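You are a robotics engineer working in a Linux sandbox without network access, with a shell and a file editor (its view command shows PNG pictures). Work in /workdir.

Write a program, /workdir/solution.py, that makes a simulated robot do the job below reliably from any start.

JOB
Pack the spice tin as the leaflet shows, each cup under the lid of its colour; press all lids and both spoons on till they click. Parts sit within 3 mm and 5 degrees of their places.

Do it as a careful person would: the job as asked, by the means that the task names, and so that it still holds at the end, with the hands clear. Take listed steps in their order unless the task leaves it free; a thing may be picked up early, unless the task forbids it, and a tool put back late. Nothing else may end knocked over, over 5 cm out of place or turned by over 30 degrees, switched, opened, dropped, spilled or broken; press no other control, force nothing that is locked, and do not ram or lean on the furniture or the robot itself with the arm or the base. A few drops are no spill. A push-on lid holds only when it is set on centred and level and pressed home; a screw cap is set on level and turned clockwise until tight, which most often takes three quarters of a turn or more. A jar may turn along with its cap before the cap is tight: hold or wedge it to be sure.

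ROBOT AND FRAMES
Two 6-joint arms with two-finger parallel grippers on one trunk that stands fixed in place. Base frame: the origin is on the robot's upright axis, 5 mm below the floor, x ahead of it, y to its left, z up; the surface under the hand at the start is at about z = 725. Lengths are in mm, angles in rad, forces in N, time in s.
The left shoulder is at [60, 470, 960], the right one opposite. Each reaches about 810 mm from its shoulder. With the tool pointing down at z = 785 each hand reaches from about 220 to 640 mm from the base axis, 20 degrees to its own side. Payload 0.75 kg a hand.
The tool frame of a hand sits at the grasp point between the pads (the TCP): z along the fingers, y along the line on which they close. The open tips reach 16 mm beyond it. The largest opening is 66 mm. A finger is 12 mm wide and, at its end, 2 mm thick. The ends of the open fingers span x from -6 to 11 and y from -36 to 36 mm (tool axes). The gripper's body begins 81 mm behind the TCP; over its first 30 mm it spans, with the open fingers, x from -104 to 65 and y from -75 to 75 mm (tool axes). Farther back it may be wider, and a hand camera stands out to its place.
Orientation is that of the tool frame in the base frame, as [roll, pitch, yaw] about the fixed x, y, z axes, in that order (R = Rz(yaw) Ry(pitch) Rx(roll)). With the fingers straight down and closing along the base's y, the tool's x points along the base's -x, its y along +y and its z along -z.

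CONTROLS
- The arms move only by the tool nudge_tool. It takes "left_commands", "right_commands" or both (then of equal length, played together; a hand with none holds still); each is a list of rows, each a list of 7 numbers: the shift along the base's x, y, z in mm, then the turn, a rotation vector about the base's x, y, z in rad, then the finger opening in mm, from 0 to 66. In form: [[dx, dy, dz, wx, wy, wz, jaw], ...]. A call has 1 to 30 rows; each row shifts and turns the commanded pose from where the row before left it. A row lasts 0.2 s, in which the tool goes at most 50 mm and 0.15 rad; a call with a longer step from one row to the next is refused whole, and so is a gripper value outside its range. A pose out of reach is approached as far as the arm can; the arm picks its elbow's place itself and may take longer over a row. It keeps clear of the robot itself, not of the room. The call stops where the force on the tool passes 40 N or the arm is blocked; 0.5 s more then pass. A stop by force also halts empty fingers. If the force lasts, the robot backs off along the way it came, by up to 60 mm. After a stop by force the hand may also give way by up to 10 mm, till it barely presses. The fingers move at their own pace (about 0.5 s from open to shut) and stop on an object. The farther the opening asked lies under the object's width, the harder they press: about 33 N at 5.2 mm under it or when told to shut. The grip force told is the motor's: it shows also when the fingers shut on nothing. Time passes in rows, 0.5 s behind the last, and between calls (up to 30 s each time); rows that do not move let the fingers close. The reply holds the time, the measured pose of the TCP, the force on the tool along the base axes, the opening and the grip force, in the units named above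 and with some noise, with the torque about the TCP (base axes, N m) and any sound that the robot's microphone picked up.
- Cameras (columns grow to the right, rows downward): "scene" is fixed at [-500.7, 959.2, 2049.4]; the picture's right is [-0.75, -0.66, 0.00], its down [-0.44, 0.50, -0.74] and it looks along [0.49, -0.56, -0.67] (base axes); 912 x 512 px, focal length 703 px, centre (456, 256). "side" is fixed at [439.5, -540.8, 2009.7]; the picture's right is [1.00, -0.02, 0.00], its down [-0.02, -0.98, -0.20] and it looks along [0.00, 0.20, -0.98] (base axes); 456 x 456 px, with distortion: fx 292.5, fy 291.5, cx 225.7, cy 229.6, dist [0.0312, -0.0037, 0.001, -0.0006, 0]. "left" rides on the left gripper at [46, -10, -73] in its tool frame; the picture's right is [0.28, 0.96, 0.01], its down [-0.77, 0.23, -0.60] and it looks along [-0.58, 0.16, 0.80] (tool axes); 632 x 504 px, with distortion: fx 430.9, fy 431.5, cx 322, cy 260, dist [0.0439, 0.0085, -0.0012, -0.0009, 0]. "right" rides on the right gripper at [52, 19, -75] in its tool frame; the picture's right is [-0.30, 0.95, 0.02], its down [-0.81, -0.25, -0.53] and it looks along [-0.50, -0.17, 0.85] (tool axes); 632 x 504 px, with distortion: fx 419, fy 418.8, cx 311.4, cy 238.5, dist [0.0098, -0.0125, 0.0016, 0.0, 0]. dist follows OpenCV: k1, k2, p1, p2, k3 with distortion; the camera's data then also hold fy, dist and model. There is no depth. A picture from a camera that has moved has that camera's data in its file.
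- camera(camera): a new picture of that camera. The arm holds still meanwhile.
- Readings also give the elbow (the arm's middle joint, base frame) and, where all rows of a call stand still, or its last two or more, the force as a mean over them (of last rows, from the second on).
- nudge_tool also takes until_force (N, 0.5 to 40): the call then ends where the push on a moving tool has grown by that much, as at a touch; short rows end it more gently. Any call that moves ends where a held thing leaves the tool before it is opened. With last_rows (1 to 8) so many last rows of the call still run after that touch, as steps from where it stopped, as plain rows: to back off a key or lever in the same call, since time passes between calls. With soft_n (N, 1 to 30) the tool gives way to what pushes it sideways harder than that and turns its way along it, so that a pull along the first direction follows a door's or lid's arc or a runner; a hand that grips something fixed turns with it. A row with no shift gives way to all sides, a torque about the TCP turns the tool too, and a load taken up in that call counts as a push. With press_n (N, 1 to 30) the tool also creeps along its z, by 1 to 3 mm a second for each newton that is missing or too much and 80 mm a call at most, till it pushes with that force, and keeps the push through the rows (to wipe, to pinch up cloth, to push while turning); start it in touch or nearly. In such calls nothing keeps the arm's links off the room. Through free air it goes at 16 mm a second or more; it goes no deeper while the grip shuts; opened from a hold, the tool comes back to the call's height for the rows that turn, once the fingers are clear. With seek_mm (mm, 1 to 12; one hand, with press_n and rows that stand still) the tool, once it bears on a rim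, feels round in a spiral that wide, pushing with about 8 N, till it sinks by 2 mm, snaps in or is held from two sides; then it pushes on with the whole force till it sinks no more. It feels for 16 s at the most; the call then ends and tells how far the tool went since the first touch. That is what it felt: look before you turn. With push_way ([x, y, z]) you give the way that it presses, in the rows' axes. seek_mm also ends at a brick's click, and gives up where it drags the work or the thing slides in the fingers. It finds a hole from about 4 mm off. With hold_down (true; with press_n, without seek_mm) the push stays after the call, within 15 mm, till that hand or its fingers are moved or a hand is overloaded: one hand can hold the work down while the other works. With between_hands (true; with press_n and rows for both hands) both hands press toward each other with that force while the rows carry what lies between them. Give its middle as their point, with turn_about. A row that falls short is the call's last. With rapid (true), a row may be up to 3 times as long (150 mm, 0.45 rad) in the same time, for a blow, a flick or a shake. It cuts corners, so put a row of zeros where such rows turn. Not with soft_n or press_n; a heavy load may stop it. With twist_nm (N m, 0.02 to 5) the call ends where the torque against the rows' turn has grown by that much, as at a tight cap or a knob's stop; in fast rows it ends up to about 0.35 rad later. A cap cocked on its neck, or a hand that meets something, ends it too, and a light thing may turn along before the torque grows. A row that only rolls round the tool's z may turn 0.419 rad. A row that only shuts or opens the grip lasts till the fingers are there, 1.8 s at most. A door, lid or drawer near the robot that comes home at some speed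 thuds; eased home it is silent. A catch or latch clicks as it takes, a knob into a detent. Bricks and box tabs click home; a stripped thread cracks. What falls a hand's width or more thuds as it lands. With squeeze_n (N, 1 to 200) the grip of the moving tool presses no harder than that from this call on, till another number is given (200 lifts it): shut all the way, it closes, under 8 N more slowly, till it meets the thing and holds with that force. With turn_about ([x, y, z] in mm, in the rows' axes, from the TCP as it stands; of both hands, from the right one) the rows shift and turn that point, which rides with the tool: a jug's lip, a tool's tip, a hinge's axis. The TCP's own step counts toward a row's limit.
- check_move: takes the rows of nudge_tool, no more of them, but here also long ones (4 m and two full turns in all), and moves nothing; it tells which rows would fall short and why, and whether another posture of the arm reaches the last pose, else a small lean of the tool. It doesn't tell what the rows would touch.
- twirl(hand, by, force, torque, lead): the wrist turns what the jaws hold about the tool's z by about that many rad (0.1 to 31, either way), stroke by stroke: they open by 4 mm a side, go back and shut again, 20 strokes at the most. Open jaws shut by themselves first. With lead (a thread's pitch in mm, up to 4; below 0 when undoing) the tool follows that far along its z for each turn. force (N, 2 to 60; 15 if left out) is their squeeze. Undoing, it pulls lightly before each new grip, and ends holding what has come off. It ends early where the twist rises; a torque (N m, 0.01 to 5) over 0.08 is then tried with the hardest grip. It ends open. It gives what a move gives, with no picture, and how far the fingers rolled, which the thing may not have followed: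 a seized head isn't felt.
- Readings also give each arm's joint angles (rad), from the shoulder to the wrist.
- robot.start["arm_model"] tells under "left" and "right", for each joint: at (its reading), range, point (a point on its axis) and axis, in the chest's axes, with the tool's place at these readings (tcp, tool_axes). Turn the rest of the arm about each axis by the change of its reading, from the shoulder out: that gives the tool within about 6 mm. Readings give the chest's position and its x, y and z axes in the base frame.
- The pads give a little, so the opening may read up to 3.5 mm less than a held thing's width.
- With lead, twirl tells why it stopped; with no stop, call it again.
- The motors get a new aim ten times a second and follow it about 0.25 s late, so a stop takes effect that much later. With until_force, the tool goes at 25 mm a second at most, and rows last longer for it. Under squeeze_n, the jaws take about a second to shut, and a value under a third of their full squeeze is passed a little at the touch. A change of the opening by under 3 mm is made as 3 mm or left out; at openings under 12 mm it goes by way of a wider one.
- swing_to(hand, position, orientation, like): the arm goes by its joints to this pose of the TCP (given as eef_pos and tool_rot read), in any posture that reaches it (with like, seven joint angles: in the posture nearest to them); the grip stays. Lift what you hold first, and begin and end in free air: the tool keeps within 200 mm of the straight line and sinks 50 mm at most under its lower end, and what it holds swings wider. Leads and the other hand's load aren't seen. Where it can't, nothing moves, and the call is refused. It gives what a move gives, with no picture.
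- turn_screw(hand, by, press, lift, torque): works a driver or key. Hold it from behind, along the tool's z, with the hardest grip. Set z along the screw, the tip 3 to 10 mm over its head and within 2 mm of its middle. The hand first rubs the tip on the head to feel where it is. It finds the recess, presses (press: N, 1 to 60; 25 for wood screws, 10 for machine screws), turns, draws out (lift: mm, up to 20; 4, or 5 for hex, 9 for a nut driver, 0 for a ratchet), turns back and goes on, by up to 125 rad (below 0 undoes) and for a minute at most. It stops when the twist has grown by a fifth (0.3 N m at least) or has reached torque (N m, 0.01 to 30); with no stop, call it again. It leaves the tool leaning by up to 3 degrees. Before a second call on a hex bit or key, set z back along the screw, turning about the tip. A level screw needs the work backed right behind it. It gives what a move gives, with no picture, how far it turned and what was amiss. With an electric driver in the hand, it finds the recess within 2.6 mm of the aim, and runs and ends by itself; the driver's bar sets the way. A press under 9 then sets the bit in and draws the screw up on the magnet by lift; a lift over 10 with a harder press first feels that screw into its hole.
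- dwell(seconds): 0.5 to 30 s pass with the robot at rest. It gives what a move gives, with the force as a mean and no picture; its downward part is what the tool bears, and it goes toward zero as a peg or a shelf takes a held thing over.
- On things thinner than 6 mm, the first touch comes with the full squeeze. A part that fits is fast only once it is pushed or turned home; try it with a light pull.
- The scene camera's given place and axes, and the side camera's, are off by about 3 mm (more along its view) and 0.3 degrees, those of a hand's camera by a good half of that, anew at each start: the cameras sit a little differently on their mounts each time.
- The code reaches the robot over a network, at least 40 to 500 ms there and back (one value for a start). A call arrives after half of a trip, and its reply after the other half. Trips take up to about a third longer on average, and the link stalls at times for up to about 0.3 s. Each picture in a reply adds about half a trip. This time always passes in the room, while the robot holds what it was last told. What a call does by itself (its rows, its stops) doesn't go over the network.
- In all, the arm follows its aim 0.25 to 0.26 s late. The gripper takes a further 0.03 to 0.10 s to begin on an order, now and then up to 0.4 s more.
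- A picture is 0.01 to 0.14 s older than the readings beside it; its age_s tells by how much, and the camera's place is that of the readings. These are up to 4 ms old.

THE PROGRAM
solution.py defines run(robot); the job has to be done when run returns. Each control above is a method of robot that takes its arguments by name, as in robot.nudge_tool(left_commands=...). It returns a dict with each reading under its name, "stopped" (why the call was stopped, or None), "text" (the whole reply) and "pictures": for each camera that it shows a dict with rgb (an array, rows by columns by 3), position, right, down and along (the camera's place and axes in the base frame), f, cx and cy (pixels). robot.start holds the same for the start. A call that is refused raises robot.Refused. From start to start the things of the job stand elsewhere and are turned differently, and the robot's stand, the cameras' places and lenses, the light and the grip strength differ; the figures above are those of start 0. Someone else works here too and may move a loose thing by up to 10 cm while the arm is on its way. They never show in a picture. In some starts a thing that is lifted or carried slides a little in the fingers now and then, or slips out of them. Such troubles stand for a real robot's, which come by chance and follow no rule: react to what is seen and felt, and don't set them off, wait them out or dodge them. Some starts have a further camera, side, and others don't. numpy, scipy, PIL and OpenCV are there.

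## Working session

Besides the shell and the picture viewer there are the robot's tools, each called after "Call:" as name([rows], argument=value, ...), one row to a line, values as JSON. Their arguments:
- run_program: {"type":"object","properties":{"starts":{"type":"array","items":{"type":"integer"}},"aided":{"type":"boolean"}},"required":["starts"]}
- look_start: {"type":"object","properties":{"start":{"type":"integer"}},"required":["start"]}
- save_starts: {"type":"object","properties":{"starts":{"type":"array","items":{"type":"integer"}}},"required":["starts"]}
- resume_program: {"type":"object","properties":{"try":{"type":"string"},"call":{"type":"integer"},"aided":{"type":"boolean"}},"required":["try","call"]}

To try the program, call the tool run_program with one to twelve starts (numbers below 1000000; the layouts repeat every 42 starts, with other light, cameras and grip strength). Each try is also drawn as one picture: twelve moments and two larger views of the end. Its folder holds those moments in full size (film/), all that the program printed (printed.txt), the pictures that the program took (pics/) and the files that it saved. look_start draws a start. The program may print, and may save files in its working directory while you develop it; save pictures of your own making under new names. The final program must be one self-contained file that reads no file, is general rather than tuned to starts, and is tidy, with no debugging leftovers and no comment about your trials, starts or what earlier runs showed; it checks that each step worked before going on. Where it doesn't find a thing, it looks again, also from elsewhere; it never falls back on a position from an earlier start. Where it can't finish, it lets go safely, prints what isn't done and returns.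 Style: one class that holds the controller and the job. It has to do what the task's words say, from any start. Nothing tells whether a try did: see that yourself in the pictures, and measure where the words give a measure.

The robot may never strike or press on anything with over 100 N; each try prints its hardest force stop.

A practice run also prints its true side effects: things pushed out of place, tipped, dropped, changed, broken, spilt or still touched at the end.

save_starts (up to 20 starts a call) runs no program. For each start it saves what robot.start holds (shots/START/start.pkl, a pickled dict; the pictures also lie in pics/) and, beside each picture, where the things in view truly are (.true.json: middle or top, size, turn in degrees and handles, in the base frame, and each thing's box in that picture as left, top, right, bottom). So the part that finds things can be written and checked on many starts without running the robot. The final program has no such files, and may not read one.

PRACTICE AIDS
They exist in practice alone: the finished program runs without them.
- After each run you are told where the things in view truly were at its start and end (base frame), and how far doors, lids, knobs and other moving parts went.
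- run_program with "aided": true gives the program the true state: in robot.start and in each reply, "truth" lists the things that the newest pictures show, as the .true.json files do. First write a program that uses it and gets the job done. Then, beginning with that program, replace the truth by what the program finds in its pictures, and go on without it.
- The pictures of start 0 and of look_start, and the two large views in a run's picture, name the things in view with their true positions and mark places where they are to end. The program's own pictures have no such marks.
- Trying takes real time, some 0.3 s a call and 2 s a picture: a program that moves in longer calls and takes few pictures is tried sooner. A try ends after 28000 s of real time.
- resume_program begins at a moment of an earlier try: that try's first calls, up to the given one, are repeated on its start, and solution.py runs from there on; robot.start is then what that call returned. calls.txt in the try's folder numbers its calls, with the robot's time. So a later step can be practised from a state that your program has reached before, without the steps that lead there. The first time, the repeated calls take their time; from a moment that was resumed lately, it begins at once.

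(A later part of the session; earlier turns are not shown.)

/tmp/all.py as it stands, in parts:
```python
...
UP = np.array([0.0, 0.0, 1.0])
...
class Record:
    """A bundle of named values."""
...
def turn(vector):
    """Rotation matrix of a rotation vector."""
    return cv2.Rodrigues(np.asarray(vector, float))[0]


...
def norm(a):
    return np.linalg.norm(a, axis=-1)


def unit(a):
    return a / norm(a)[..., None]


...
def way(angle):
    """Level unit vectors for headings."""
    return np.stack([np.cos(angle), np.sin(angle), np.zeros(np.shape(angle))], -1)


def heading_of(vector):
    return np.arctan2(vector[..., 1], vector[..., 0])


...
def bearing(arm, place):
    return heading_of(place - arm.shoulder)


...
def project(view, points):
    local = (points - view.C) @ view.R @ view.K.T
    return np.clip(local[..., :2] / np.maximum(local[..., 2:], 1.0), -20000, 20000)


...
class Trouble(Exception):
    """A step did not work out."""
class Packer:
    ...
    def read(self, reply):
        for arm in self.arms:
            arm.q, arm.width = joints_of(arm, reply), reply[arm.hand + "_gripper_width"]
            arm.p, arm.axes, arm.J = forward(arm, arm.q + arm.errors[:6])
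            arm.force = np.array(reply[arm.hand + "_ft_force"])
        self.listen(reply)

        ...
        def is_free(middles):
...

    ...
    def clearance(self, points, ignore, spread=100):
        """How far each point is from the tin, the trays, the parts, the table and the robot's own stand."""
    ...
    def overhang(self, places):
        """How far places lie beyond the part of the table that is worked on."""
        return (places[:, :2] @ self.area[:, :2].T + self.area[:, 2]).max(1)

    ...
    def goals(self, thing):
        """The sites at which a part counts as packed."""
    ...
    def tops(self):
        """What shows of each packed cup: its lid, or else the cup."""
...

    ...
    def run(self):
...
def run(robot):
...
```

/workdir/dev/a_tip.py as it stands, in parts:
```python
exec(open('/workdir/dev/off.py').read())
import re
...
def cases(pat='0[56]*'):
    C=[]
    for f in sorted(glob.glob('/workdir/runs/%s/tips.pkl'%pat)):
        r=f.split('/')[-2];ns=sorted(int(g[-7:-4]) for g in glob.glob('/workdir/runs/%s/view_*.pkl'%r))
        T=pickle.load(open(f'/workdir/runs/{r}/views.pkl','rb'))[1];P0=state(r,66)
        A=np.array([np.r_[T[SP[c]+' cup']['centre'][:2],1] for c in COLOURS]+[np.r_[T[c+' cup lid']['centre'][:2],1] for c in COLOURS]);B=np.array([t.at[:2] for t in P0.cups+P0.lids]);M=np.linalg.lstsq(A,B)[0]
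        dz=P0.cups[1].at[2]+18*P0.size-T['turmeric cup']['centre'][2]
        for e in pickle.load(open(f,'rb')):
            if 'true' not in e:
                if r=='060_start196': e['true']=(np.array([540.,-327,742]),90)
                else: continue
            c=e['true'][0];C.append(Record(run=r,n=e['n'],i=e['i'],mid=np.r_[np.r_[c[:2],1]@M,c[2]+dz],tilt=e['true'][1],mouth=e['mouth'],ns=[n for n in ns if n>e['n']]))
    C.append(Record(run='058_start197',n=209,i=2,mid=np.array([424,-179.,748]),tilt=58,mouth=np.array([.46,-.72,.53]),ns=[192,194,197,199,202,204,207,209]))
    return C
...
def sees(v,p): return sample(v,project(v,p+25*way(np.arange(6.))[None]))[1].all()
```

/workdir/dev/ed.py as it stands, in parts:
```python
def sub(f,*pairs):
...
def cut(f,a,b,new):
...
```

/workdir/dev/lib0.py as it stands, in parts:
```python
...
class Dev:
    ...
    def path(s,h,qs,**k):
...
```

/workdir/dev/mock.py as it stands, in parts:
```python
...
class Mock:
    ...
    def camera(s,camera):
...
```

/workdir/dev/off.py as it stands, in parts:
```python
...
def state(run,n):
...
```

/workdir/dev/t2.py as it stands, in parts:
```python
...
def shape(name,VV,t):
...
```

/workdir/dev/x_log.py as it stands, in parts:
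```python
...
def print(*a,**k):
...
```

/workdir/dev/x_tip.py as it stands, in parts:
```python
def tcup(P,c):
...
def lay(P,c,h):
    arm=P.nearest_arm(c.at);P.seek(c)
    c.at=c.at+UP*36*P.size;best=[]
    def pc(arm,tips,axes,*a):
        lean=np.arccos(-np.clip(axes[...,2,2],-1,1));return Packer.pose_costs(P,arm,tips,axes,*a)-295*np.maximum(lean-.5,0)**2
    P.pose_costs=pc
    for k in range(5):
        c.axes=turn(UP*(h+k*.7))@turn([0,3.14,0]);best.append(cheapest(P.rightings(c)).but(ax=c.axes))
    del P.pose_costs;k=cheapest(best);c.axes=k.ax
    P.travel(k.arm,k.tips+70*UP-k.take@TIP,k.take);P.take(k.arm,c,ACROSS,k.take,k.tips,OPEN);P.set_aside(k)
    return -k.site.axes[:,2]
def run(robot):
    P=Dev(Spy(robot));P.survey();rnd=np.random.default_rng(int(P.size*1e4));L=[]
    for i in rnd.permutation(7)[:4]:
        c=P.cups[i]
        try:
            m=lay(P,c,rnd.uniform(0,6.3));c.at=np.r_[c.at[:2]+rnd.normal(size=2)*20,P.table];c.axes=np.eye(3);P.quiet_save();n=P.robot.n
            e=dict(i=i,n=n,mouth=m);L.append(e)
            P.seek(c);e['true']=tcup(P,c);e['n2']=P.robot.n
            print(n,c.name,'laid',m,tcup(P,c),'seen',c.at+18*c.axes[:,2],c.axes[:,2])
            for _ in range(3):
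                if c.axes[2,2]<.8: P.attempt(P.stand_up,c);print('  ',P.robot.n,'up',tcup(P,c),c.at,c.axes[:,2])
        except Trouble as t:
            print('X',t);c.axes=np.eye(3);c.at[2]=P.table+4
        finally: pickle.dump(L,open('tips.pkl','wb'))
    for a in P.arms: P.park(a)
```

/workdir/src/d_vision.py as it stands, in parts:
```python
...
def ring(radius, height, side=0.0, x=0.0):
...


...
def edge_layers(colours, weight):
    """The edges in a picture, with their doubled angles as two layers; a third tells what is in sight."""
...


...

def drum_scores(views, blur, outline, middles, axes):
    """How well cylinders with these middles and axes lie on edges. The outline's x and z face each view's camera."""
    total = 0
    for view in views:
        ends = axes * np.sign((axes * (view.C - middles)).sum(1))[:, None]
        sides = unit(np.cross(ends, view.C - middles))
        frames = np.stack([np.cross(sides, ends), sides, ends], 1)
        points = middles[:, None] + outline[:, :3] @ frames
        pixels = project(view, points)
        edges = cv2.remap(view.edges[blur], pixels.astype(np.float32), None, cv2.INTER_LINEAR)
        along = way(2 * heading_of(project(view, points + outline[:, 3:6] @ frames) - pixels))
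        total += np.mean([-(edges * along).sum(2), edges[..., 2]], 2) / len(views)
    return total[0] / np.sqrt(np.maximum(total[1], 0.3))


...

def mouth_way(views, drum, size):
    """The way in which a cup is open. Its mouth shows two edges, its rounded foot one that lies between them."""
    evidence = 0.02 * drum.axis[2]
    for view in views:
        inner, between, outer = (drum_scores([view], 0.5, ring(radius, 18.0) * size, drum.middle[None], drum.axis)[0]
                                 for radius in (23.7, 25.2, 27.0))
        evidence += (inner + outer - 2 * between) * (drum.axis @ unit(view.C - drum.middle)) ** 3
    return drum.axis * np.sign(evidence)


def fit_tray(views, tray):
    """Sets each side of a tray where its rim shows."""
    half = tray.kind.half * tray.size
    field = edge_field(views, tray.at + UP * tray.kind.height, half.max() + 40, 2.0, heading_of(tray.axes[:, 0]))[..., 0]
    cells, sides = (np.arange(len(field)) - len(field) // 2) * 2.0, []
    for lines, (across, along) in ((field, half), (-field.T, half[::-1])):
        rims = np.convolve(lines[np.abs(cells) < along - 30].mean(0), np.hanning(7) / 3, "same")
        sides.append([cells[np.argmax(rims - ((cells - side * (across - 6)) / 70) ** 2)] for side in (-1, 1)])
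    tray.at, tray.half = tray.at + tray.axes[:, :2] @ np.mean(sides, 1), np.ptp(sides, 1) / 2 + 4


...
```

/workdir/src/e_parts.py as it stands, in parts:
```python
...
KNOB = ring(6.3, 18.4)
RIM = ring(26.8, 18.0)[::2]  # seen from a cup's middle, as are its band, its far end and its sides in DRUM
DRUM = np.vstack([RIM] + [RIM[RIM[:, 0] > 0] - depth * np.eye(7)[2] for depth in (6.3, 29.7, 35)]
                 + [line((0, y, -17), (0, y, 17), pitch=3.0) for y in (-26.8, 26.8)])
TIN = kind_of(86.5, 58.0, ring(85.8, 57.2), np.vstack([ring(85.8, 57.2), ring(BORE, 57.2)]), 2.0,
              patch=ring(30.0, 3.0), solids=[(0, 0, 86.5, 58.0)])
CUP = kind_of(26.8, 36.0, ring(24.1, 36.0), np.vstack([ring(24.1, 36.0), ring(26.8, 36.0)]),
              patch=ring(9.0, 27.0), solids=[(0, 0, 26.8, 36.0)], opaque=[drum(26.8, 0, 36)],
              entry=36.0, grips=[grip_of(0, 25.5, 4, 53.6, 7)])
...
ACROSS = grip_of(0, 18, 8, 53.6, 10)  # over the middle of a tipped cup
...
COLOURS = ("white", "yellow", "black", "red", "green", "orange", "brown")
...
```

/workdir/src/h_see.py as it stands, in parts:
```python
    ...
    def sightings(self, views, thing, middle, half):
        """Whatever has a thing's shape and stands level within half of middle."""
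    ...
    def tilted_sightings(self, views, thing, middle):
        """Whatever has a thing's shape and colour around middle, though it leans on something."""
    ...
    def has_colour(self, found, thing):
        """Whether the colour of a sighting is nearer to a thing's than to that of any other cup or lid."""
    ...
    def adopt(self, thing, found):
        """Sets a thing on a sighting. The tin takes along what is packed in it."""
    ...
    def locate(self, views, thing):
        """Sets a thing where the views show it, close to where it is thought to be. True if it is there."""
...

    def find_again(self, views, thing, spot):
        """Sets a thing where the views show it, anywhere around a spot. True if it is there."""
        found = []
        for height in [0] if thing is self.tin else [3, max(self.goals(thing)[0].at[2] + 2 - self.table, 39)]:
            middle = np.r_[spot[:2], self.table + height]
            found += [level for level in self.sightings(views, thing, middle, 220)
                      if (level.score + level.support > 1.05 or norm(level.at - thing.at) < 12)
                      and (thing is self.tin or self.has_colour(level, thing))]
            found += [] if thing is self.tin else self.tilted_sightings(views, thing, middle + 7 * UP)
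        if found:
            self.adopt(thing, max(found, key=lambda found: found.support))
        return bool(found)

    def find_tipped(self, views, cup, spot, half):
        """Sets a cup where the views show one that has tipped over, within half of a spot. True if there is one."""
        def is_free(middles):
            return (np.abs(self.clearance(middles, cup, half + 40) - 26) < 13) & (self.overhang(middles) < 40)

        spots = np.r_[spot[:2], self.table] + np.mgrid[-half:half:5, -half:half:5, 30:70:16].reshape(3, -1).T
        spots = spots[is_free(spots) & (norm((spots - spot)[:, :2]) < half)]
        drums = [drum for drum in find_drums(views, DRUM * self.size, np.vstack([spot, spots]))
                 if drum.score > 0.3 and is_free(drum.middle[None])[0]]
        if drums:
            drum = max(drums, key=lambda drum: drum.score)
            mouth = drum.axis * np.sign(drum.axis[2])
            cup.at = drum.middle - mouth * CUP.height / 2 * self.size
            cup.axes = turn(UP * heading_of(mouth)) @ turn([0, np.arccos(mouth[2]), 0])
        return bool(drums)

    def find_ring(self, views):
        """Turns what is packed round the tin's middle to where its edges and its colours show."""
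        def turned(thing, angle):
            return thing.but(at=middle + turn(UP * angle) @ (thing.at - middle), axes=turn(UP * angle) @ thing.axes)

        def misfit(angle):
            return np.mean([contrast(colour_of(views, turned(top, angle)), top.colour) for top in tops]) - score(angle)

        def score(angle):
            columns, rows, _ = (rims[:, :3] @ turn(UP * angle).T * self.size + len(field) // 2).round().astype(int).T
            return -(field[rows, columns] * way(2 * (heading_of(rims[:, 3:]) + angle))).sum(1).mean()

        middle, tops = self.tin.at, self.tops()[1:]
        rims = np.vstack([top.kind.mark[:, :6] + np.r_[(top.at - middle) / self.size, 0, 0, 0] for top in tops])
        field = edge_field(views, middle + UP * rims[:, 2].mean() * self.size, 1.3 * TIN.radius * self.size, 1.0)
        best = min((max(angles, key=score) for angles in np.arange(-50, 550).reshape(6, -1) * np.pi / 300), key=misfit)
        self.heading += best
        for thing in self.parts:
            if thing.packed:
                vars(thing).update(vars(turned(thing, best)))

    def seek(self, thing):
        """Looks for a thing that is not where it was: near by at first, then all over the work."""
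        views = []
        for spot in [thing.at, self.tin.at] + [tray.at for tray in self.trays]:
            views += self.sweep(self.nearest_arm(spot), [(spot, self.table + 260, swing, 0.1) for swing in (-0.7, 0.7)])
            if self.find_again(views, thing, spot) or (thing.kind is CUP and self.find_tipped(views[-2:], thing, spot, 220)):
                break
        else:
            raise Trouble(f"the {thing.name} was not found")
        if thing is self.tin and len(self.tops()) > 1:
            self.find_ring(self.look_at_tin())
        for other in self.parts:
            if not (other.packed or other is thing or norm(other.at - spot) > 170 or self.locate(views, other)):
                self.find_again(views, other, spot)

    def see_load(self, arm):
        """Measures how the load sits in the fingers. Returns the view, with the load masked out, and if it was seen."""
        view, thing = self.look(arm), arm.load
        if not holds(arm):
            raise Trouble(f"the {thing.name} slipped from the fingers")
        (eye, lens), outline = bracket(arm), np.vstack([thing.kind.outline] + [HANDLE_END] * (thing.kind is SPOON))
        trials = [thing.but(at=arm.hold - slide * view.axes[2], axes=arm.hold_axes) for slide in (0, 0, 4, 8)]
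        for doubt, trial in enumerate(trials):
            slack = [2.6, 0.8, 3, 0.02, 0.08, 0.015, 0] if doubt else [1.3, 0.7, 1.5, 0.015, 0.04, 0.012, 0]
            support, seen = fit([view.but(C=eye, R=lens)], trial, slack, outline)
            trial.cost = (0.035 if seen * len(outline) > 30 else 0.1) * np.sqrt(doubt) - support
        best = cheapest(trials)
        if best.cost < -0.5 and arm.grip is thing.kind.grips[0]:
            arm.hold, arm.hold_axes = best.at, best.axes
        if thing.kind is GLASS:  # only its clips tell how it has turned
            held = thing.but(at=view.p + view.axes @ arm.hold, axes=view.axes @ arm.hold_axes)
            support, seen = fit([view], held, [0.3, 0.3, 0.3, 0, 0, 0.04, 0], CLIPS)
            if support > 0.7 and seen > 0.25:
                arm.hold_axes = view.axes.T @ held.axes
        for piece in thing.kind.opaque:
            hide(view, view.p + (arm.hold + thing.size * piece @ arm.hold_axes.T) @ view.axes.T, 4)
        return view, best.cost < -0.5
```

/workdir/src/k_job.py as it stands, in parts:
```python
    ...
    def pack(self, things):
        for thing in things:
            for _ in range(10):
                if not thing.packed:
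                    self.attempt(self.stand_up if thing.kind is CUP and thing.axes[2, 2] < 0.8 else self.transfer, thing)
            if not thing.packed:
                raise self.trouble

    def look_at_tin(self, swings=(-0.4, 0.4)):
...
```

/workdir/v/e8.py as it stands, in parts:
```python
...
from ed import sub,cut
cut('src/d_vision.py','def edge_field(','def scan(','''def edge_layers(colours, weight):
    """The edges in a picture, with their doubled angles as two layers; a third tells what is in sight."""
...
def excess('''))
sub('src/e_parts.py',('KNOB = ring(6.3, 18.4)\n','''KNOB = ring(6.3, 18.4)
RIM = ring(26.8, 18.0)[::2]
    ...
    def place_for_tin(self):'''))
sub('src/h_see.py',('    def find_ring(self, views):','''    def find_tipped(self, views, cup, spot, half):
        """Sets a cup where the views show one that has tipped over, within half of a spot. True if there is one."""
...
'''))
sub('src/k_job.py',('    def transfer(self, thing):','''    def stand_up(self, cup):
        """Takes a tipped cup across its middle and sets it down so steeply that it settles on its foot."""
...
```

```bash
cd /workdir && cat > v/e9.py <<'EOF'
import sys; sys.path.insert(0,'/workdir/dev')
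from ed import sub,cut
cut('src/d_vision.py','def drum_scores(','def mouth_way(','''def edge_map(view, reach):
    """For each pixel of a view and each of 16 directions, the strongest edge within reach."""
    layers = edge_layers(view.rgb, view.clear.astype(np.float32))
    edges = cv2.dilate(-layers @ way(np.arange(16) * np.pi / 8).T.astype(np.float32), np.ones((2 * reach + 1,) * 2))
    edges[view.clear == 0] = 0.25
    return cv2.GaussianBlur(edges, (0, 0), 0.4 + 0.4 * reach)


def drum_scores(views, maps, outline, middles, axes):
    """How well cylinders with these middles and axes lie on edges. The outline's x and z face each view's camera."""
    scores = []
    for view, edges in zip(views, maps):
        ends = axes * np.sign((axes * (view.C - middles)).sum(1))[:, None]
        sides = unit(np.cross(ends, view.C - middles))
        frames = np.stack([np.cross(sides, ends), sides, ends], 1)
        points = middles[:, None] + outline[:, :3] @ frames
        pixels = project(view, points)
        directions = 16 / np.pi * heading_of(project(view, points + outline[:, 3:6] @ frames) - pixels)
        columns, rows = np.clip(pixels.round().astype(int), 0, np.subtract(edges.shape[1::-1], 1)).T
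        scores.append(edges[rows, columns, directions.T.round().astype(int) % 16].mean(0))
    return np.mean(scores, 0)


def find_drum(views, outline, spots, is_free):
    """The cylinder, at any tilt, that fits the views best with its middle at a free place near the spots."""
    maps = {reach: [edge_map(view, reach) for view in views] for reach in range(4)}
    rises, random = np.linspace(0, 1, 100), np.random.default_rng(0)
    ways = rises[:, None] * UP + np.sqrt(1 - rises[:, None] ** 2) * way(2.4 * np.arange(len(rises)))
    scores = np.concatenate([drum_scores(views, maps[3], outline[::3], spots, axis) for axis in ways])
    middles, axes = np.tile(spots, (len(ways), 1)), np.repeat(ways, len(spots), 0)
    for kept, spread, reach in ((3000, 3, 3), (1500, 3, 2), (600, 2.5, 2), (300, 2, 1), (100, 1.2, 1), (30, 0.7, 0), (5, 0.3, 0)):
        best = np.argsort(-scores)[:kept].repeat(15 + 2000 // kept)
        shifts, tilts = spread * random.normal(size=(2, len(best), 3)) * random.uniform(0, 1.5, (len(best), 1))
        middles, axes = middles[best] + shifts, unit(axes[best] + tilts / 25)
        scores = drum_scores(views, maps[reach], outline[::max(reach, 1)], middles, axes) * is_free(middles)
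    return Record(score=scores.max(), middle=middles[scores.argmax()], axis=axes[scores.argmax()])


''')
sub('src/d_vision.py',('''        inner, between, outer = (drum_scores([view], 0.5, ring''','''        maps = [edge_map(view, 0)]
        inner, between, outer = (drum_scores([view], maps, ring'''))
EOF
python v/e9.py; cat > v/t.py <<'EOF'
exec(open('/workdir/dev/a_tip.py').read())
from multiprocessing import Pool
def one(a):
    c,k=a;c=CS[c];P=state(c.run,c.n);cup=P.cups[c.i];V=[view(c.run,n) for n in c.ns[2*k:2*k+2]];spot=[cup.at,P.tin.at,P.trays[0].at,P.trays[1].at][k];half=220
    spots = np.r_[spot[:2], P.table] + np.mgrid[-half:half:5, -half:half:5, 30:70:12].reshape(3, -1).T
    free=lambda m:(np.abs(P.clearance(m, cup, 2*half) - 25) < 14) & (P.overhang(m) < 40)
    spots=spots[free(spots)&(norm((spots - spot)[:, :2]) < half)];t0=time.time()
    d=find_drum(V,DRUM*P.size,spots,free)
    return '%s %d %s tilt %d spot %d vis %d: %.2f off %.0f ax %.2f  %.0fs'%(c.run[2:],c.n,COLOURS[c.i],c.tilt,k,sum(sees(v,c.mid) for v in V),d.score,norm(d.middle-c.mid),mouth_way(V,d,P.size)@(c.mouth if c.tilt>40 else UP),time.time()-t0)
CS=cases();J=[(i,0) for i,c in enumerate(CS) if c.tilt]+[(i,k) for i,c in enumerate(CS) if (c.run,c.n) in (('058_start197',209),('060_start197',157),('060_start196',138)) for k in (1,2,3)]
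cv2.setNumThreads(1)
with Pool(2) as p: print('\n'.join(p.map(one,J)).replace('np.float64',''))
EOF
time OMP_NUM_THREADS=1 python v/t.py
```

```text
9_start194 87 brown tilt 57 spot 0 vis 2: 0.63 off 1 ax 1.00  11s
9_start197 110 white tilt 11 spot 0 vis 2: 0.51 off 1 ax 0.98  13s
0_start191 105 brown tilt 90 spot 0 vis 2: 0.61 off 1 ax -0.95  10s
0_start191 156 black tilt 90 spot 0 vis 2: 0.59 off 2 ax -0.96  12s
0_start194 86 black tilt 89 spot 0 vis 2: 0.56 off 1 ax 0.95  9s
0_start194 110 red tilt 50 spot 0 vis 2: 0.62 off 0 ax 0.93  10s
0_start194 161 green tilt 90 spot 0 vis 2: 0.57 off 1 ax 0.96  10s
0_start196 138 brown tilt 90 spot 0 vis 2: 0.56 off 1 ax -0.96  9s
0_start197 94 brown tilt 90 spot 0 vis 2: 0.56 off 1 ax 0.95  8s
0_start197 157 white tilt 90 spot 0 vis 2: 0.51 off 1 ax 0.96  13s
0_start197 228 black tilt 90 spot 0 vis 2: 0.57 off 1 ax -0.95  9s
8_start197 209 black tilt 58 spot 0 vis 2: 0.58 off 2 ax 1.00  14s
0_start196 138 brown tilt 90 spot 1 vis 0: 0.36 off 243 ax -0.52  14s
0_start196 138 brown tilt 90 spot 2 vis 1: 0.33 off 210 ax 0.12  13s
0_start196 138 brown tilt 90 spot 3 vis 0: 0.32 off 787 ax 0.14  16s
0_start197 157 white tilt 90 spot 1 vis 1: 0.31 off 179 ax -0.59  16s
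0_start197 157 white tilt 90 spot 2 vis 2: 0.49 off 1 ax 0.96  15s
0_start197 157 white tilt 90 spot 3 vis 0: 0.32 off 715 ax -0.24  14s
8_start197 209 black tilt 58 spot 1 vis 1: 0.32 off 265 ax 0.39  13s
8_start197 209 black tilt 58 spot 2 vis 2: 0.62 off 1 ax 1.01  11s
8_start197 209 black tilt 58 spot 3 vis 0: 0.32 off 753 ax 0.59  13s
real	2m20.382s
user	4m4.368s
sys	0m8.279s
```

```bash
cd /workdir && cat > v/t.py <<'EOF'
exec(open('/workdir/dev/a_tip.py').read())
far=lambda r,z:(lambda R:R[R[:,0]<-8])(ring(r,z))
side=lambda r,z:(lambda R:R[abs(R[:,0])<13])(ring(r,z))
R=[]
for c in cases():
    if c.tilt<40: continue
    P=state(c.run,c.n);V=[v for v in (view(c.run,n) for n in c.ns[:8 if c.n==94 else 5]) if sees(v,c.mid)]
    D=find_drum(V[:2],DRUM*P.size,c.mid[None],lambda m:1);m=D.middle;a=D.axis*np.sign(D.axis@c.mouth)
    for v in V:
        d=a@unit(v.C-m);M=[edge_map(v,0)]
        if abs(d)>.25: R.append((d,COLOURS[c.i],np.array([drum_scores([v],M,o*P.size,m[None],a)[0] for o in (ring(23.7,18),ring(25.2,18),ring(27,18),far(23.7,18),far(24.1,9),far(24.1,12),side(23.7,18),side(27,18))])))
for r in sorted(R,key=lambda r:r[0]): print('%.2f'%r[0],r[2],r[1])
EOF
python v/t.py
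```

```text
-0.78 [0.25 0.5  0.29 0.24 0.05 0.06 0.18 0.22] brown
-0.74 [ 0.44  0.5   0.31  0.48 -0.01  0.13  0.14  0.32] brown
-0.66 [ 0.17  0.58  0.17  0.33 -0.01 -0.02  0.08  0.27] brown
-0.62 [0.21 0.58 0.21 0.27 0.02 0.07 0.16 0.36] black
-0.55 [0.38 0.35 0.28 0.21 0.01 0.05 0.2  0.43] green
-0.55 [0.38 0.67 0.16 0.51 0.12 0.1  0.21 0.28] brown
-0.36 [ 0.49  0.58  0.21  0.44 -0.03  0.01  0.28  0.13] brown
-0.35 [ 0.17  0.16  0.09  0.02  0.17 -0.08  0.13 -0.15] black
-0.33 [0.46 0.51 0.14 0.46 0.07 0.02 0.26 0.01] brown
-0.31 [0.51 0.63 0.41 0.55 0.16 0.01 0.36 0.22] green
-0.29 [ 0.45  0.58  0.37  0.54  0.06  0.04  0.4  -0.13] green
-0.29 [0.57 0.58 0.51 0.69 0.29 0.07 0.36 0.16] brown
-0.27 [0.5  0.54 0.42 0.52 0.28 0.39 0.39 0.19] brown
0.25 [0.58 0.61 0.47 0.69 0.09 0.01 0.54 0.32] black
0.28 [0.55 0.56 0.51 0.53 0.08 0.08 0.65 0.33] brown
0.38 [0.44 0.53 0.58 0.35 0.34 0.26 0.59 0.41] black
0.40 [0.52 0.47 0.4  0.36 0.15 0.36 0.66 0.45] white
0.41 [0.53 0.58 0.52 0.56 0.06 0.09 0.59 0.46] black
0.45 [0.53 0.47 0.42 0.48 0.18 0.31 0.6  0.5 ] black
0.47 [0.58 0.52 0.45 0.51 0.31 0.32 0.64 0.38] brown
0.48 [0.66 0.5  0.45 0.49 0.36 0.56 0.74 0.46] white
0.48 [0.6  0.62 0.54 0.61 0.32 0.34 0.6  0.51] brown
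0.50 [0.59 0.58 0.63 0.56 0.18 0.55 0.65 0.65] brown
0.50 [0.66 0.55 0.59 0.56 0.33 0.34 0.65 0.66] red
0.52 [0.45 0.26 0.44 0.6  0.22 0.25 0.49 0.41] brown
0.63 [0.67 0.17 0.51 0.79 0.21 0.35 0.68 0.57] black
0.66 [0.54 0.35 0.45 0.34 0.31 0.34 0.67 0.62] black
0.70 [0.72 0.22 0.72 0.64 0.5  0.44 0.73 0.71] red
0.71 [0.5  0.49 0.38 0.32 0.67 0.41 0.53 0.58] white
0.74 [0.53 0.51 0.59 0.55 0.57 0.41 0.68 0.53] brown
0.75 [0.72 0.27 0.75 0.7  0.43 0.53 0.75 0.78] brown
0.85 [0.46 0.56 0.52 0.52 0.51 0.43 0.65 0.72] brown
0.88 [0.71 0.38 0.75 0.68 0.46 0.36 0.77 0.77] brown
0.91 [0.71 0.23 0.64 0.64 0.61 0.21 0.76 0.77] red
0.95 [0.57 0.32 0.47 0.57 0.2  0.17 0.55 0.47] red
```

```bash
cd /workdir && cat > v/e9.py <<'EOF'
import sys; sys.path.insert(0,'/workdir/dev')
from ed import sub,cut
cut('src/d_vision.py','def mouth_way(','def fit_tray(','''def mouth_way(views, drum, size):
    """The way in which a cup is open: only that end has an inner rim."""
    rims = [drum_scores([view], [edge_map(view, 0)], MOUTH * size, drum.middle[None], drum.axis)[0] - 0.42 for view in views]
    facing = np.array([drum.axis @ unit(view.C - drum.middle) for view in views])
    return drum.axis * np.sign(rims @ facing ** 3 + 0.01 * drum.axis[2])


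''')
sub('src/e_parts.py',('''RIM = ring(26.8, 18.0)[::2]  # seen from a cup's middle, as are its band, its far end and its sides in DRUM
''','''# A cup's edges about its middle: the near rim; that with the band, the far end and the sides; the inner rim's flanks.
RIM = ring(26.8, 18.0)[::2]
'''),('TIN = kind_of','''MOUTH = np.array([point for point in ring(23.7, 18.0) if abs(point[0]) < 13])
TIN = kind_of'''))
cut('src/h_see.py','    def find_again(self','    def find_ring(self','''    def find_tipped(self, views, cup, spot, half):
        """Sets a cup where the views show one that has tipped over, within half of a spot. True if there is one."""
        def is_free(middles):
            return (np.abs(self.clearance(middles, cup, 2 * half) - 25) < 14) & (self.overhang(middles) < 40)

        spots = np.r_[spot[:2], self.table] + np.mgrid[-half:half:5, -half:half:5, 30:70:12].reshape(3, -1).T
        spots = spots[is_free(spots) & (norm((spots - spot)[:, :2]) < half)]
        drum = find_drum(views, DRUM * self.size, np.vstack([spot, spots]), is_free)
        mouth = mouth_way(views, drum, self.size)
        if drum.score < 0.43 or mouth[2] > 0.9:
            return False
        cup.at = drum.middle - mouth * ACROSS.height * self.size
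        cup.axes = turn(UP * heading_of(mouth)) @ turn([0, np.arccos(mouth[2]), 0])
        return True

    def find_again(self, views, thing, spot):
        """Sets a thing where the views show it, anywhere around a spot. True if it is there."""
        heights = [0] if thing is self.tin else [3, max(self.goals(thing)[0].at[2] + 2 - self.table, 39)]
        middles = [np.r_[spot[:2], self.table + height] for height in heights]
        found = [level for middle in middles for level in self.sightings(views, thing, middle, 220)
                 if (level.score + level.support > 1.05 or norm(level.at - thing.at) < 12)
                 and (thing is self.tin or self.has_colour(level, thing))]
        if not found and thing.kind is CUP and self.find_tipped(views[-2:], thing, spot, 220):
            return True
        if thing is not self.tin:
            found += [tilted for middle in middles for tilted in self.tilted_sightings(views, thing, middle + 7 * UP)]
        if found:
            self.adopt(thing, max(found, key=lambda found: found.support))
        return bool(found)

''')
cut('src/h_see.py','''            if self.find_again(views, thing, spot) or''','    def see_load(','''            found = self.find_again(views, thing, spot)
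            if found and thing is self.tin and len(self.tops()) > 1:
                self.find_ring(self.look_at_tin())
            for other in self.parts:
                if not (other.packed or other is thing or norm(other.at - spot) > 170 or self.locate(views, other)):
                    self.find_again(views, other, spot)
            if found:
                return
        raise Trouble(f"the {thing.name} was not found")

''')
sub('src/k_job.py',('thing.axes[2, 2] < 0.8 else','thing.axes[2, 2] < 0.77 else'))
sub('dev/x_tip.py',("-295*np.maximum(lean-.5,0)**2","-295*np.maximum(lean-.5,0)**2+100*(axes[...,2]@way(bearing(arm,c.at))<-.15)"),('for i in rnd.permutation(7)[:4]:','for i in rnd.permutation(7)[:5]:'),('<.8:','<.77:'),
("P.seek(c)\n    c.at","Packer.seek(P,c)\n    c.at"),("P.seek(c);e['true']","Packer.seek(P,c);e['true']"),
("print(n,c.name,'laid',m,tcup(P,c),'seen',c.at+18*c.axes[:,2],c.axes[:,2])","print(n,c.name,'laid',*tcup(P,c),'seen',c.at+18*c.axes[:,2],'%.1f'%(m@c.axes[:,2]))"),("'up',tcup(P,c),c.at,c.axes[:,2])","'up',*tcup(P,c),c.at)"))
EOF
python v/e9.py;python dev/build.py x_dev.py x_log.py x_tip.py && echo ok; for r in 060_start194:165:192 060_start191:109:136; do IFS=: read a b c <<< $r; awk -v b=$b -v c=$c '$1+0>=b && $1+0<=c' runs/$a/trace.txt | cut -c1-120 | tail -14; done
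```

```text
ok
175 452.9 r goal [ 327.8 -202.   809.9] miss [-0.9 -0.2  0.2] [-1.1 -0.8 -2.5] F [-8.3 -5.9  4.2] w 66.0 spare [-1.2  4.
177 455.8 r goal [ 327.6 -202.   762.4] miss [-1.9 -1.2 -1.6] [-1.9  1.2 -0.1] F [-5.7 -5.   4.3] w 66.0 spare [ -0.9   
    177 GUIDE [-1.9 -1.2 -1.6] to [0] calls 4
179 459.4 r goal [ 325.3 -203.3  843.9] miss [-1.3 -0.5 -2.3] [-2.   5.1 -1.9] F [-1.7 -0.6 -9. ] w 56.1 spare [-0.5 -3.
180 462.8 r goal [364.1 -70.  860.4] miss [1.7 1.5 3.5] [ 6.9  0.2 -3.8] F [ 7.9 16.  -5.8] w 56.1 spare [ 2.7  0.2  1.6
    181 HOLD green cup w 56.1 [0. 0. 0.] [0. 0. 0.]
182 464.0 r goal [364.1 -70.  852.4] miss [-0.9  0.4 -0.9] [0.4 3.8 0.4] F [0.4 1.3 4.1] w 56.1 spare [ 1.4 -1.4  0.7 -8
183 466.2 r goal [364.2 -70.  777. ] miss [-2.  -0.9 -0.8] [ 0.6  2.3 -5.7] F [-0.3  0.2  4.1] w 56.1 spare [-0.9  0.8 -
    183 GUIDE [-2.  -0.9 11.2] to [12.] calls 1
    185 GUIDE [-1.8 -2.1 -0.9] to [-1] calls 2
187 472.3 r goal [362.3 -72.1 803.9] miss [-1.   0.5  1.3] [ 1.6  3.7 -0.1] F [ 0.1 -0.8 -8.2] w 66.0 spare [-0.8  6.  -
188 474.7 r goal [260.  -97.  987.4] miss [-0.7 -0.   2.8] [ 4.9  1.4 -1.9] F [-0.1 -1.5 -7.7] w 66.0 spare [-0.3  6.2 -
190 478.3 r goal [ 358.7 -186.8  987.4] miss [ 0.8 -1.6 -0.4] [-6.1 -0.4 -6.9] F [-10.8  -8.9  -4.3] w 66.0 spare [ 1.7 
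192 489.3 r goal [ 260.  -303.3  987.4] miss [-0.1 -0.4  2.9] [ 8.  -1.   2.2] F [7.4 7.2 1.8] w 66.0 spare [ 5.8  8.5  
118 325.5 r goal [412.7 -74.3 808.5] miss [-0.3  0.9 -0.7] [ 0.5  0.5 -1.6] F [2.7 1.4 6.1] w 66.0 spare [-2.4 -1.3 -3.8
121 329.8 r goal [412.7 -74.3 760.7] miss [ 0.8 -0.   0.1] [-1.6  0.4  1.1] F [-2.1 -1.   3.7] w 66.0 spare [-1.  -5.1  
    121 GUIDE [ 0.8 -0.1  0.1] to [0] calls 4
123 334.1 r goal [413.6 -74.5 838.3] miss [-0.2 -1.2 -4.9] [-6.1 -2.3 -3.8] F [ 2.8  2.1 -7.1] w 49.1 spare [-1.9 -6.8 -
124 336.4 r goal [420.8 -80.8 847. ] miss [-1.6 -0.8  0.3] [-3.8 -0.  -1.4] F [-11.2 -14.9   1.3] w 49.1 spare [-2.3 -1.
    125 HOLD brown cup w 49.1 [0. 0. 0.] [0. 0. 0.]
126 337.9 r goal [420.8 -80.8 839. ] miss [-0.1  0.7 -0.6] [-0.1 -2.5 -3.5] F [-3.2 -3.6  3. ] w 49.1 spare [-3.4 -5.  -
    127 GUIDE [ 0.7  3.  14.2] to [12.] calls 1
128 341.7 r goal [420.9 -80.9 766.8] miss [-0.2  1.   0.7] [1.3 1.  4.3] F [2.1 4.5 3.7] w 49.1 spare [-2.1 -3.1  2.4 -2
    129 GUIDE [ 0.1  0.2 -0.1] to [-1] calls 2
131 346.4 r goal [421.1 -82.  799.3] miss [-0.7 -0.1 -3.2] [-7.   2.2 -5.5] F [-1.  -2.6 -8.8] w 61.1 spare [ -2.3 -14.1
132 352.2 r goal [260.  -50.5 985.7] miss [-0.5 -1.4  1.1] [6.3 4.5 0.8] F [10.3 18.3  3.2] w 66.0 spare [ 3.1  7.2 -7.3
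134 356.2 r goal [ 361.8 -241.   985.7] miss [ 0.1 -0.4  0.9] [-6.  -2.7 -0.8] F [11.8  8.8  0.5] w 66.0 spare [-2.5  2.
136 362.8 r goal [ 431.4 -146.5  985.7] miss [-0.  -1.9 -2.5] [-1.6  9.5  3.7] F [-15.1 -13.8  -5.9] w 66.0 spare [ 5.  
```

Call:
run_program(starts=[191,193,198,200], aided=true)

```text
start 191: the program ran to its end; ended at 858 s after 336 calls; force stops 0; side effects: none; picture: runs/061_start191/film.png
truly, at the start (base frame, mm): round spice tin middle [551.0, -38.0, 754.0], turned -115.0 degrees; salt cup middle [557.0, -320.0, 747.0], turned 60.0 degrees; turmeric cup middle [414.0, -298.0, 747.0], turned -161.0 degrees; mustard cup middle [577.0, -244.0, 747.0], turned 125.0 degrees; chilli cup middle [508.0, -268.0, 747.0], turned 131.0 degrees; cardamom cup middle [496.0, -184.0, 747.0], turned 64.0 degrees; masala cup middle [490.0, -351.0, 747.0], turned 47.0 degrees; cumin cup middle [448.0, -229.0, 747.0], turned 114.0 degrees; white cup lid middle [503.0, 351.0, 739.0], turned -61.0 degrees; yellow cup lid middle [546.0, 400.0, 739.0], turned -54.0 degrees; black cup lid middle [470.0, 406.0, 739.0], turned -116.0 degrees; red cup lid middle [585.0, 333.0, 739.0], turned 138.0 degrees; green cup lid middle [500.0, 465.0, 739.0], turned 79.0 degrees; orange cup lid middle [579.0, 465.0, 739.0], turned 76.0 degrees; brown cup lid middle [611.0, 394.0, 739.0], turned 125.0 degrees; glass tin lid middle [568.0, 199.0, 747.0], turned 145.0 degrees
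truly, at the end (base frame, mm): round spice tin middle [551.0, -38.0, 754.0], turned -115.0 degrees; salt cup middle [501.0, -277.0, 747.0], turned -71.0 degrees; turmeric cup middle [414.0, -297.0, 747.0], turned -161.0 degrees; mustard cup middle [552.0, -228.0, 747.0], turned 93.0 degrees; chilli cup middle [410.0, -71.0, 743.0], turned 147.0 degrees; cardamom cup middle [409.0, 43.0, 743.0], turned 145.0 degrees; masala cup middle [490.0, -350.0, 747.0], turned 47.0 degrees; cumin cup middle [454.0, -225.0, 747.0], turned -6.0 degrees; white cup lid middle [503.0, 351.0, 739.0], turned -61.0 degrees; yellow cup lid middle [546.0, 400.0, 739.0], turned -54.0 degrees; black cup lid middle [470.0, 406.0, 739.0], turned -116.0 degrees; red cup lid middle [585.0, 333.0, 739.0], turned 138.0 degrees; green cup lid middle [500.0, 465.0, 739.0], turned 79.0 degrees; orange cup lid middle [579.0, 465.0, 739.0], turned 76.0 degrees; brown cup lid middle [611.0, 394.0, 739.0], turned 125.0 degrees; glass tin lid middle [568.0, 199.0, 747.0], turned 145.0 degrees
66 survey size 0.952 [546.8 -31.3 725.1] [655, 698]
87 green cup laid [422.  13. 752.] 90 seen [415.8  18.5 752. ] 1.0
T 104  fingers did not get down to the green cup
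   104 up [422.  13. 752.] 90 [433.6  18.4 751.3]
  seek 127 131 green cup [-12.6   1.9 -13.7] tilt 0.00
   131 up [409.  43. 743.] 0 [403.1  48.4 726.2]
152 red cup laid [422. -76. 751.] 90 seen [418.6 -72.9 750.2] 0.9
  seek 178 182 red cup [ -1.9   2.1 -13.8] tilt 0.00
   182 up [410. -71. 743.] 0 [405.8 -67.  725.9]
201 white cup laid [ 485. -283.  755.] 89 seen [ 485.3 -277.6  753.8] -1.0
  seek 227 231 white cup [  7.1  -1.2 -17.5] tilt 0.00
   231 up [ 501. -278.  747.] 0 [ 501.4 -272.9  727.4]
252 black cup laid [ 516. -208.  756.] 90 seen [ 515.4 -204.2  754.2] 1.0
  seek 280 284 black cup [  1.9   2.  -15.9] tilt 0.00
   284 up [ 552. -228.  747.] 0 [ 551.7 -222.1  727.7]
305 brown cup laid [ 481. -211.  755.] 90 seen [ 481.5 -206.5  752.6] 0.9
  seek 331 335 brown cup [ -2.1  -0.9 -15.6] tilt 0.00
   335 up [ 454. -225.  747.] 0 [ 453.1 -220.7  728.1]

start 193: the program ran to its end; ended at 667 s after 268 calls; force stops 0; side effects: none; picture: runs/061_start193/film.png
truly, at the start (base frame, mm): round spice tin middle [585.0, -143.0, 748.0], turned -72.0 degrees; salt cup middle [527.0, -367.0, 741.0], turned 56.0 degrees; turmeric cup middle [656.0, -320.0, 741.0], turned 172.0 degrees; mustard cup middle [549.0, -443.0, 741.0], turned -47.0 degrees; chilli cup middle [674.0, -424.0, 741.0], turned -100.0 degrees; cardamom cup middle [607.0, -402.0, 741.0], turned -173.0 degrees; masala cup middle [582.0, -285.0, 741.0], turned -108.0 degrees; cumin cup middle [625.0, -473.0, 741.0], turned 127.0 degrees; white cup lid middle [345.0, 331.0, 732.0], turned -106.0 degrees; yellow cup lid middle [425.0, 224.0, 732.0], turned 87.0 degrees; black cup lid middle [380.0, 272.0, 732.0], turned -121.0 degrees; red cup lid middle [521.0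, 301.0, 732.0], turned -141.0 degrees; green cup lid middle [457.0, 360.0, 732.0], turned 83.0 degrees; orange cup lid middle [444.0, 287.0, 732.0], turned -127.0 degrees; brown cup lid middle [493.0, 229.0, 732.0], turned -170.0 degrees; glass tin lid middle [514.0, 75.0, 741.0], turned -48.0 degrees
truly, at the end (base frame, mm): round spice tin middle [589.0, -141.0, 748.0], turned -71.0 degrees; salt cup middle [535.0, -355.0, 741.0], turned -143.0 degrees; turmeric cup middle [460.0, -207.0, 737.0], turned 155.0 degrees; mustard cup middle [549.0, -443.0, 741.0], turned -47.0 degrees; chilli cup middle [444.0, -148.0, 737.0], turned 26.0 degrees; cardamom cup middle [589.0, -299.0, 741.0], turned -82.0 degrees; masala cup middle [628.0, -359.0, 741.0], turned 115.0 degrees; cumin cup middle [625.0, -473.0, 741.0], turned 127.0 degrees; white cup lid middle [345.0, 331.0, 732.0], turned -106.0 degrees; yellow cup lid middle [425.0, 224.0, 732.0], turned 87.0 degrees; black cup lid middle [380.0, 272.0, 732.0], turned -121.0 degrees; red cup lid middle [521.0, 301.0, 732.0], turned -141.0 degrees; green cup lid middle [457.0, 360.0, 732.0], turned 83.0 degrees; orange cup lid middle [444.0, 287.0, 732.0], turned -127.0 degrees; brown cup lid middle [493.0, 229.0, 732.0], turned -170.0 degrees; glass tin lid middle [514.0, 75.0, 741.0], turned -48.0 degrees
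66 survey size 1.053 [ 577.4 -144.8  715.2] [611, 803]
86 yellow cup laid [ 480. -215.  746.] 90 seen [ 472.5 -216.3  745.7] 1.0
  seek 113 117 yellow cup [ -2.2   1.6 -14.9] tilt 0.00
   117 up [ 459. -203.  737.] 0 [ 451.7 -204.9  716.5]
138 white cup laid [ 437. -132.  746.] 90 seen [ 431.1 -133.7  745. ] 0.9
  seek 164 168 white cup [ -1.2   3.2 -14.7] tilt 0.00
   168 up [ 539. -350.  741.] 0 [ 532.5 -351.1  719.7]
188 red cup laid [ 444. -148.  737.] 0 seen [ 437.1 -149.7  734.7] 0.7
212 orange cup laid [ 622. -346.  741.] 0 seen [ 614.7 -347.2  736.7] 0.5
237 green cup laid [ 581. -295.  750.] 90 seen [ 573.4 -297.7  747.8] 0.9
  seek 263 267 green cup [ -0.9  -1.  -16.3] tilt 0.00
   267 up [ 589. -299.  741.] 0 [ 582.  -300.8  719.5]

start 198: the program ran to its end; ended at 749 s after 271 calls; force stops 0; side effects: none; picture: runs/061_start198/film.png
truly, at the start (base frame, mm): round spice tin middle [471.0, 71.0, 746.0], turned -73.0 degrees; salt cup middle [532.0, -232.0, 739.0], turned -98.0 degrees; turmeric cup middle [443.0, -90.0, 739.0], turned -88.0 degrees; mustard cup middle [461.0, -217.0, 739.0], turned -66.0 degrees; chilli cup middle [599.0, -206.0, 739.0], turned -31.0 degrees; cardamom cup middle [578.0, -118.0, 739.0], turned -35.0 degrees; masala cup middle [531.0, -167.0, 739.0], turned 102.0 degrees; cumin cup middle [512.0, -90.0, 739.0], turned -18.0 degrees; white cup lid middle [301.0, 390.0, 731.0], turned -92.0 degrees; yellow cup lid middle [401.0, 492.0, 731.0], turned 143.0 degrees; black cup lid middle [357.0, 538.0, 731.0], turned 175.0 degrees; red cup lid middle [299.0, 512.0, 731.0], turned -4.0 degrees; green cup lid middle [264.0, 458.0, 731.0], turned -125.0 degrees; orange cup lid middle [344.0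, 472.0, 731.0], turned 37.0 degrees; brown cup lid middle [413.0, 427.0, 731.0], turned -11.0 degrees; glass tin lid middle [427.0, 278.0, 739.0], turned -177.0 degrees
truly, at the end (base frame, mm): round spice tin middle [471.0, 71.0, 746.0], turned -73.0 degrees; salt cup middle [582.0, -218.0, 739.0], turned -130.0 degrees; turmeric cup middle [360.0, 105.0, 735.0], turned -85.0 degrees; mustard cup middle [352.0, 2.0, 735.0], turned 19.0 degrees; chilli cup middle [485.0, -136.0, 739.0], turned -51.0 degrees; cardamom cup middle [578.0, -118.0, 739.0], turned -35.0 degrees; masala cup middle [531.0, -167.0, 739.0], turned 102.0 degrees; cumin cup middle [481.0, -195.0, 739.0], turned 37.0 degrees; white cup lid middle [301.0, 390.0, 731.0], turned -92.0 degrees; yellow cup lid middle [401.0, 492.0, 731.0], turned 143.0 degrees; black cup lid middle [357.0, 538.0, 731.0], turned 175.0 degrees; red cup lid middle [299.0, 512.0, 731.0], turned -4.0 degrees; green cup lid middle [264.0, 458.0, 731.0], turned -125.0 degrees; orange cup lid middle [344.0, 472.0, 731.0], turned 37.0 degrees; brown cup lid middle [413.0, 427.0, 731.0], turned -11.0 degrees; glass tin lid middle [427.0, 278.0, 739.0], turned -177.0 degrees
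66 survey size 0.966 [466.8  76.5 719.8] [681, 566]
86 yellow cup laid [351.  68. 744.] 90 seen [346.6  71.5 745.3] 0.9
  seek 113 117 yellow cup [ 11.4   3.9 -15.2] tilt 0.00
   117 up [360. 105. 735.] 0 [355.6 108.8 718.9]
139 black cup laid [ 469. -131.  748.] 89 seen [ 465.2 -124.5  749.1] 1.0
  seek 166 171 black cup [ -5.6 -13.6 -16. ] tilt 0.00
   171 up [352.   2. 735.] 0 [348.3   5.3 718.5]
192 red cup laid [ 485. -142.  739.] 0 seen [ 482.4 -134.6  741.3] 0.8
216 white cup laid [ 465. -227.  748.] 90 seen [ 462.6 -219.8  750.3] 1.0
  seek 242 246 white cup [  3.9  -2.9 -14.4] tilt 0.00
   246 up [ 582. -218.  739.] 0 [ 579.7 -210.2  724.3]
266 brown cup laid [ 481. -195.  739.] 0 seen [ 479.4 -188.6  741.9] 0.8

start 200: the program ran to its end; ended at 512 s after 172 calls; force stops 1, the hardest at 40 N; side effects: none; picture: runs/061_start200/film.png
truly, at the start (base frame, mm): round spice tin middle [394.0, -87.0, 743.0], turned -19.0 degrees; salt cup middle [365.0, -398.0, 736.0], turned -136.0 degrees; turmeric cup middle [387.0, -331.0, 736.0], turned -151.0 degrees; mustard cup middle [359.0, -252.0, 736.0], turned 139.0 degrees; chilli cup middle [439.0, -400.0, 736.0], turned 47.0 degrees; cardamom cup middle [284.0, -385.0, 736.0], turned -69.0 degrees; masala cup middle [463.0, -301.0, 736.0], turned -32.0 degrees; cumin cup middle [303.0, -302.0, 736.0], turned -101.0 degrees; white cup lid middle [379.0, 371.0, 727.0], turned 28.0 degrees; yellow cup lid middle [425.0, 430.0, 727.0], turned 132.0 degrees; black cup lid middle [414.0, 307.0, 727.0], turned -24.0 degrees; red cup lid middle [496.0, 284.0, 727.0], turned -151.0 degrees; green cup lid middle [544.0, 347.0, 727.0], turned 137.0 degrees; orange cup lid middle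 [464.0, 361.0, 727.0], turned 15.0 degrees; brown cup lid middle [510.0, 415.0, 727.0], turned -155.0 degrees; glass tin lid middle [460.0, 126.0, 735.0], turned -87.0 degrees
truly, at the end (base frame, mm): round spice tin middle [401.0, -82.0, 743.0], turned -20.0 degrees; salt cup middle [365.0, -397.0, 736.0], turned -136.0 degrees; turmeric cup middle [378.0, -321.0, 736.0], turned -34.0 degrees; mustard cup middle [359.0, -252.0, 736.0], turned 139.0 degrees; chilli cup middle [439.0, -400.0, 736.0], turned 47.0 degrees; cardamom cup middle [326.0, -180.0, 737.0], turned -49.0 degrees; masala cup middle [463.0, -301.0, 736.0], turned -32.0 degrees; cumin cup middle [311.0, -299.0, 745.0], turned -41.0 degrees; white cup lid middle [379.0, 371.0, 727.0], turned 28.0 degrees; yellow cup lid middle [425.0, 430.0, 727.0], turned 132.0 degrees; black cup lid middle [414.0, 307.0, 727.0], turned -24.0 degrees; red cup lid middle [496.0, 284.0, 727.0], turned -151.0 degrees; green cup lid middle [544.0, 347.0, 727.0], turned 137.0 degrees; orange cup lid middle [464.0, 361.0, 727.0], turned 15.0 degrees; brown cup lid middle [510.0, 415.0, 727.0], turned -155.0 degrees; glass tin lid middle [460.0, 126.0, 735.0], turned -87.0 degrees
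66 survey size 1.058 [396.1 -83.3 713.9] [512, 647]
X the fingers did not get down to the orange cup
96 green cup laid [ 326. -181.  737.] 15 seen [ 329.8 -177.   736.3] 0.5
  ! 105 {'stopped': 'stopped in row 10 (right hand): the force on the tool passed its limit at 40 N (th
X the right arm was stopped: stopped in row 10 (right hand): the force on the tool passed its limit at 40 N (the readings are from after the stop); the commanded pose is now the measured one
X the fingers missed the brown cup
141 yellow cup laid [ 376. -329.  745.] 90 seen [ 381.3 -323.6  746.3] 0.9
  seek 167 171 yellow cup [ -5.3  -0.8 -16.9] tilt 0.00
   171 up [ 378. -321.  736.] 0 [ 383.  -316.6  717.4]
```

```bash
cd /workdir && for r in 061_start191:94:105 061_start200:100:108; do IFS=: read a b c <<< $r; awk -v b=$b -v c=$c '$1+0>=b && $1+0<=c' runs/$a/trace.txt | cut -c1-125 | tail -14; echo; done
```

```text
95 252.2 l goal [351.7  83.1 895.1] miss [ 2.1 -1.   3.7] [-0.5  1.  -2.4] F [ 11.4 -17.8  -1.9] w 66.0 spare [  3.3  -0.1  1
97 255.9 l goal [480.3 113.1 895.1] miss [0.6 1.3 0.4] [4.  3.3 1.6] F [-25.4  17.3  -3.9] w 66.0 spare [ 2.1 -2.5  6.8  1.7 
99 267.1 l goal [414.7  18.8 830.3] miss [2.1 0.2 1.4] [-8.3 -2.7 -2.6] F [ 2.6 -4.9  5.7] w 66.0 spare [ 4.5  2.7 -3.6  1.  
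100 268.8 l goal [414.7  18.8 812.3] miss [-0.4  0.3  4.1] [-0.5  1.5  2.5] F [ 1.5 -2.6  5.1] w 66.0 spare [ 3.5 10.1 -2.8 -
    103 GUIDE [-1.5  2.7  0.6] to [0] calls 3
    103 GUIDE [-1.5  2.7  0.6] to [0] calls 0
104 275.4 l goal [413.2  21.4 800.9] miss [-0.7  0.2 -0.4] [ 3.4  8.3 -0.2] F [ 0.3 -3.3 -9.7] w 66.0 spare [  3.4   2.4  -4.
    104 TROUBLE stand_up the fingers did not get down to the green cup
105 278.3 l goal [332.4  -9.8 895.1] miss [ 0.5  2.  -3.7] [ 4.9  5.7 -1.9] F [-11.8  28.2  -1.5] w 66.0 spare [  3.8   2.4 -

101 276.6 r goal [ 332.3 -321.8  973.9] miss [-1.9 -1.1 -1.9] [-2.8  6.6  3.2] F [-10.8  -6.1  -5.2] w 65.8 spare [ 1.2  3.6 
103 280.9 r goal [ 354.6 -493.8  973.9] miss [ 0.8 -1.1 -2.4] [1.7 0.3 0.3] F [-11.9   2.6  -6.4] w 65.8 spare [ 4.4 -3.2 -7.
105 299.7 r goal [ 447.1 -398.8  814.6] miss [-51.  -54.  117.5] [-450.4  -68.9 -494.9] F [ 5.  -1.4 -6. ] w 65.8 spare [ 0. 
106 304.5 r goal [ 260.  -276.9  973.9] miss [-1.4 -1.2  4.8] [-15.7   3.4   1.8] F [-7.2 -8.9 -5. ] w 65.8 spare [ -6.7   1.
108 308.7 r goal [ 264.6 -425.6  973.9] miss [4.3 0.6 5.1] [ -3.2 -34.   -5.8] F [2.4 1.3 3.4] w 65.8 spare [ -8.   14.4  13.
```

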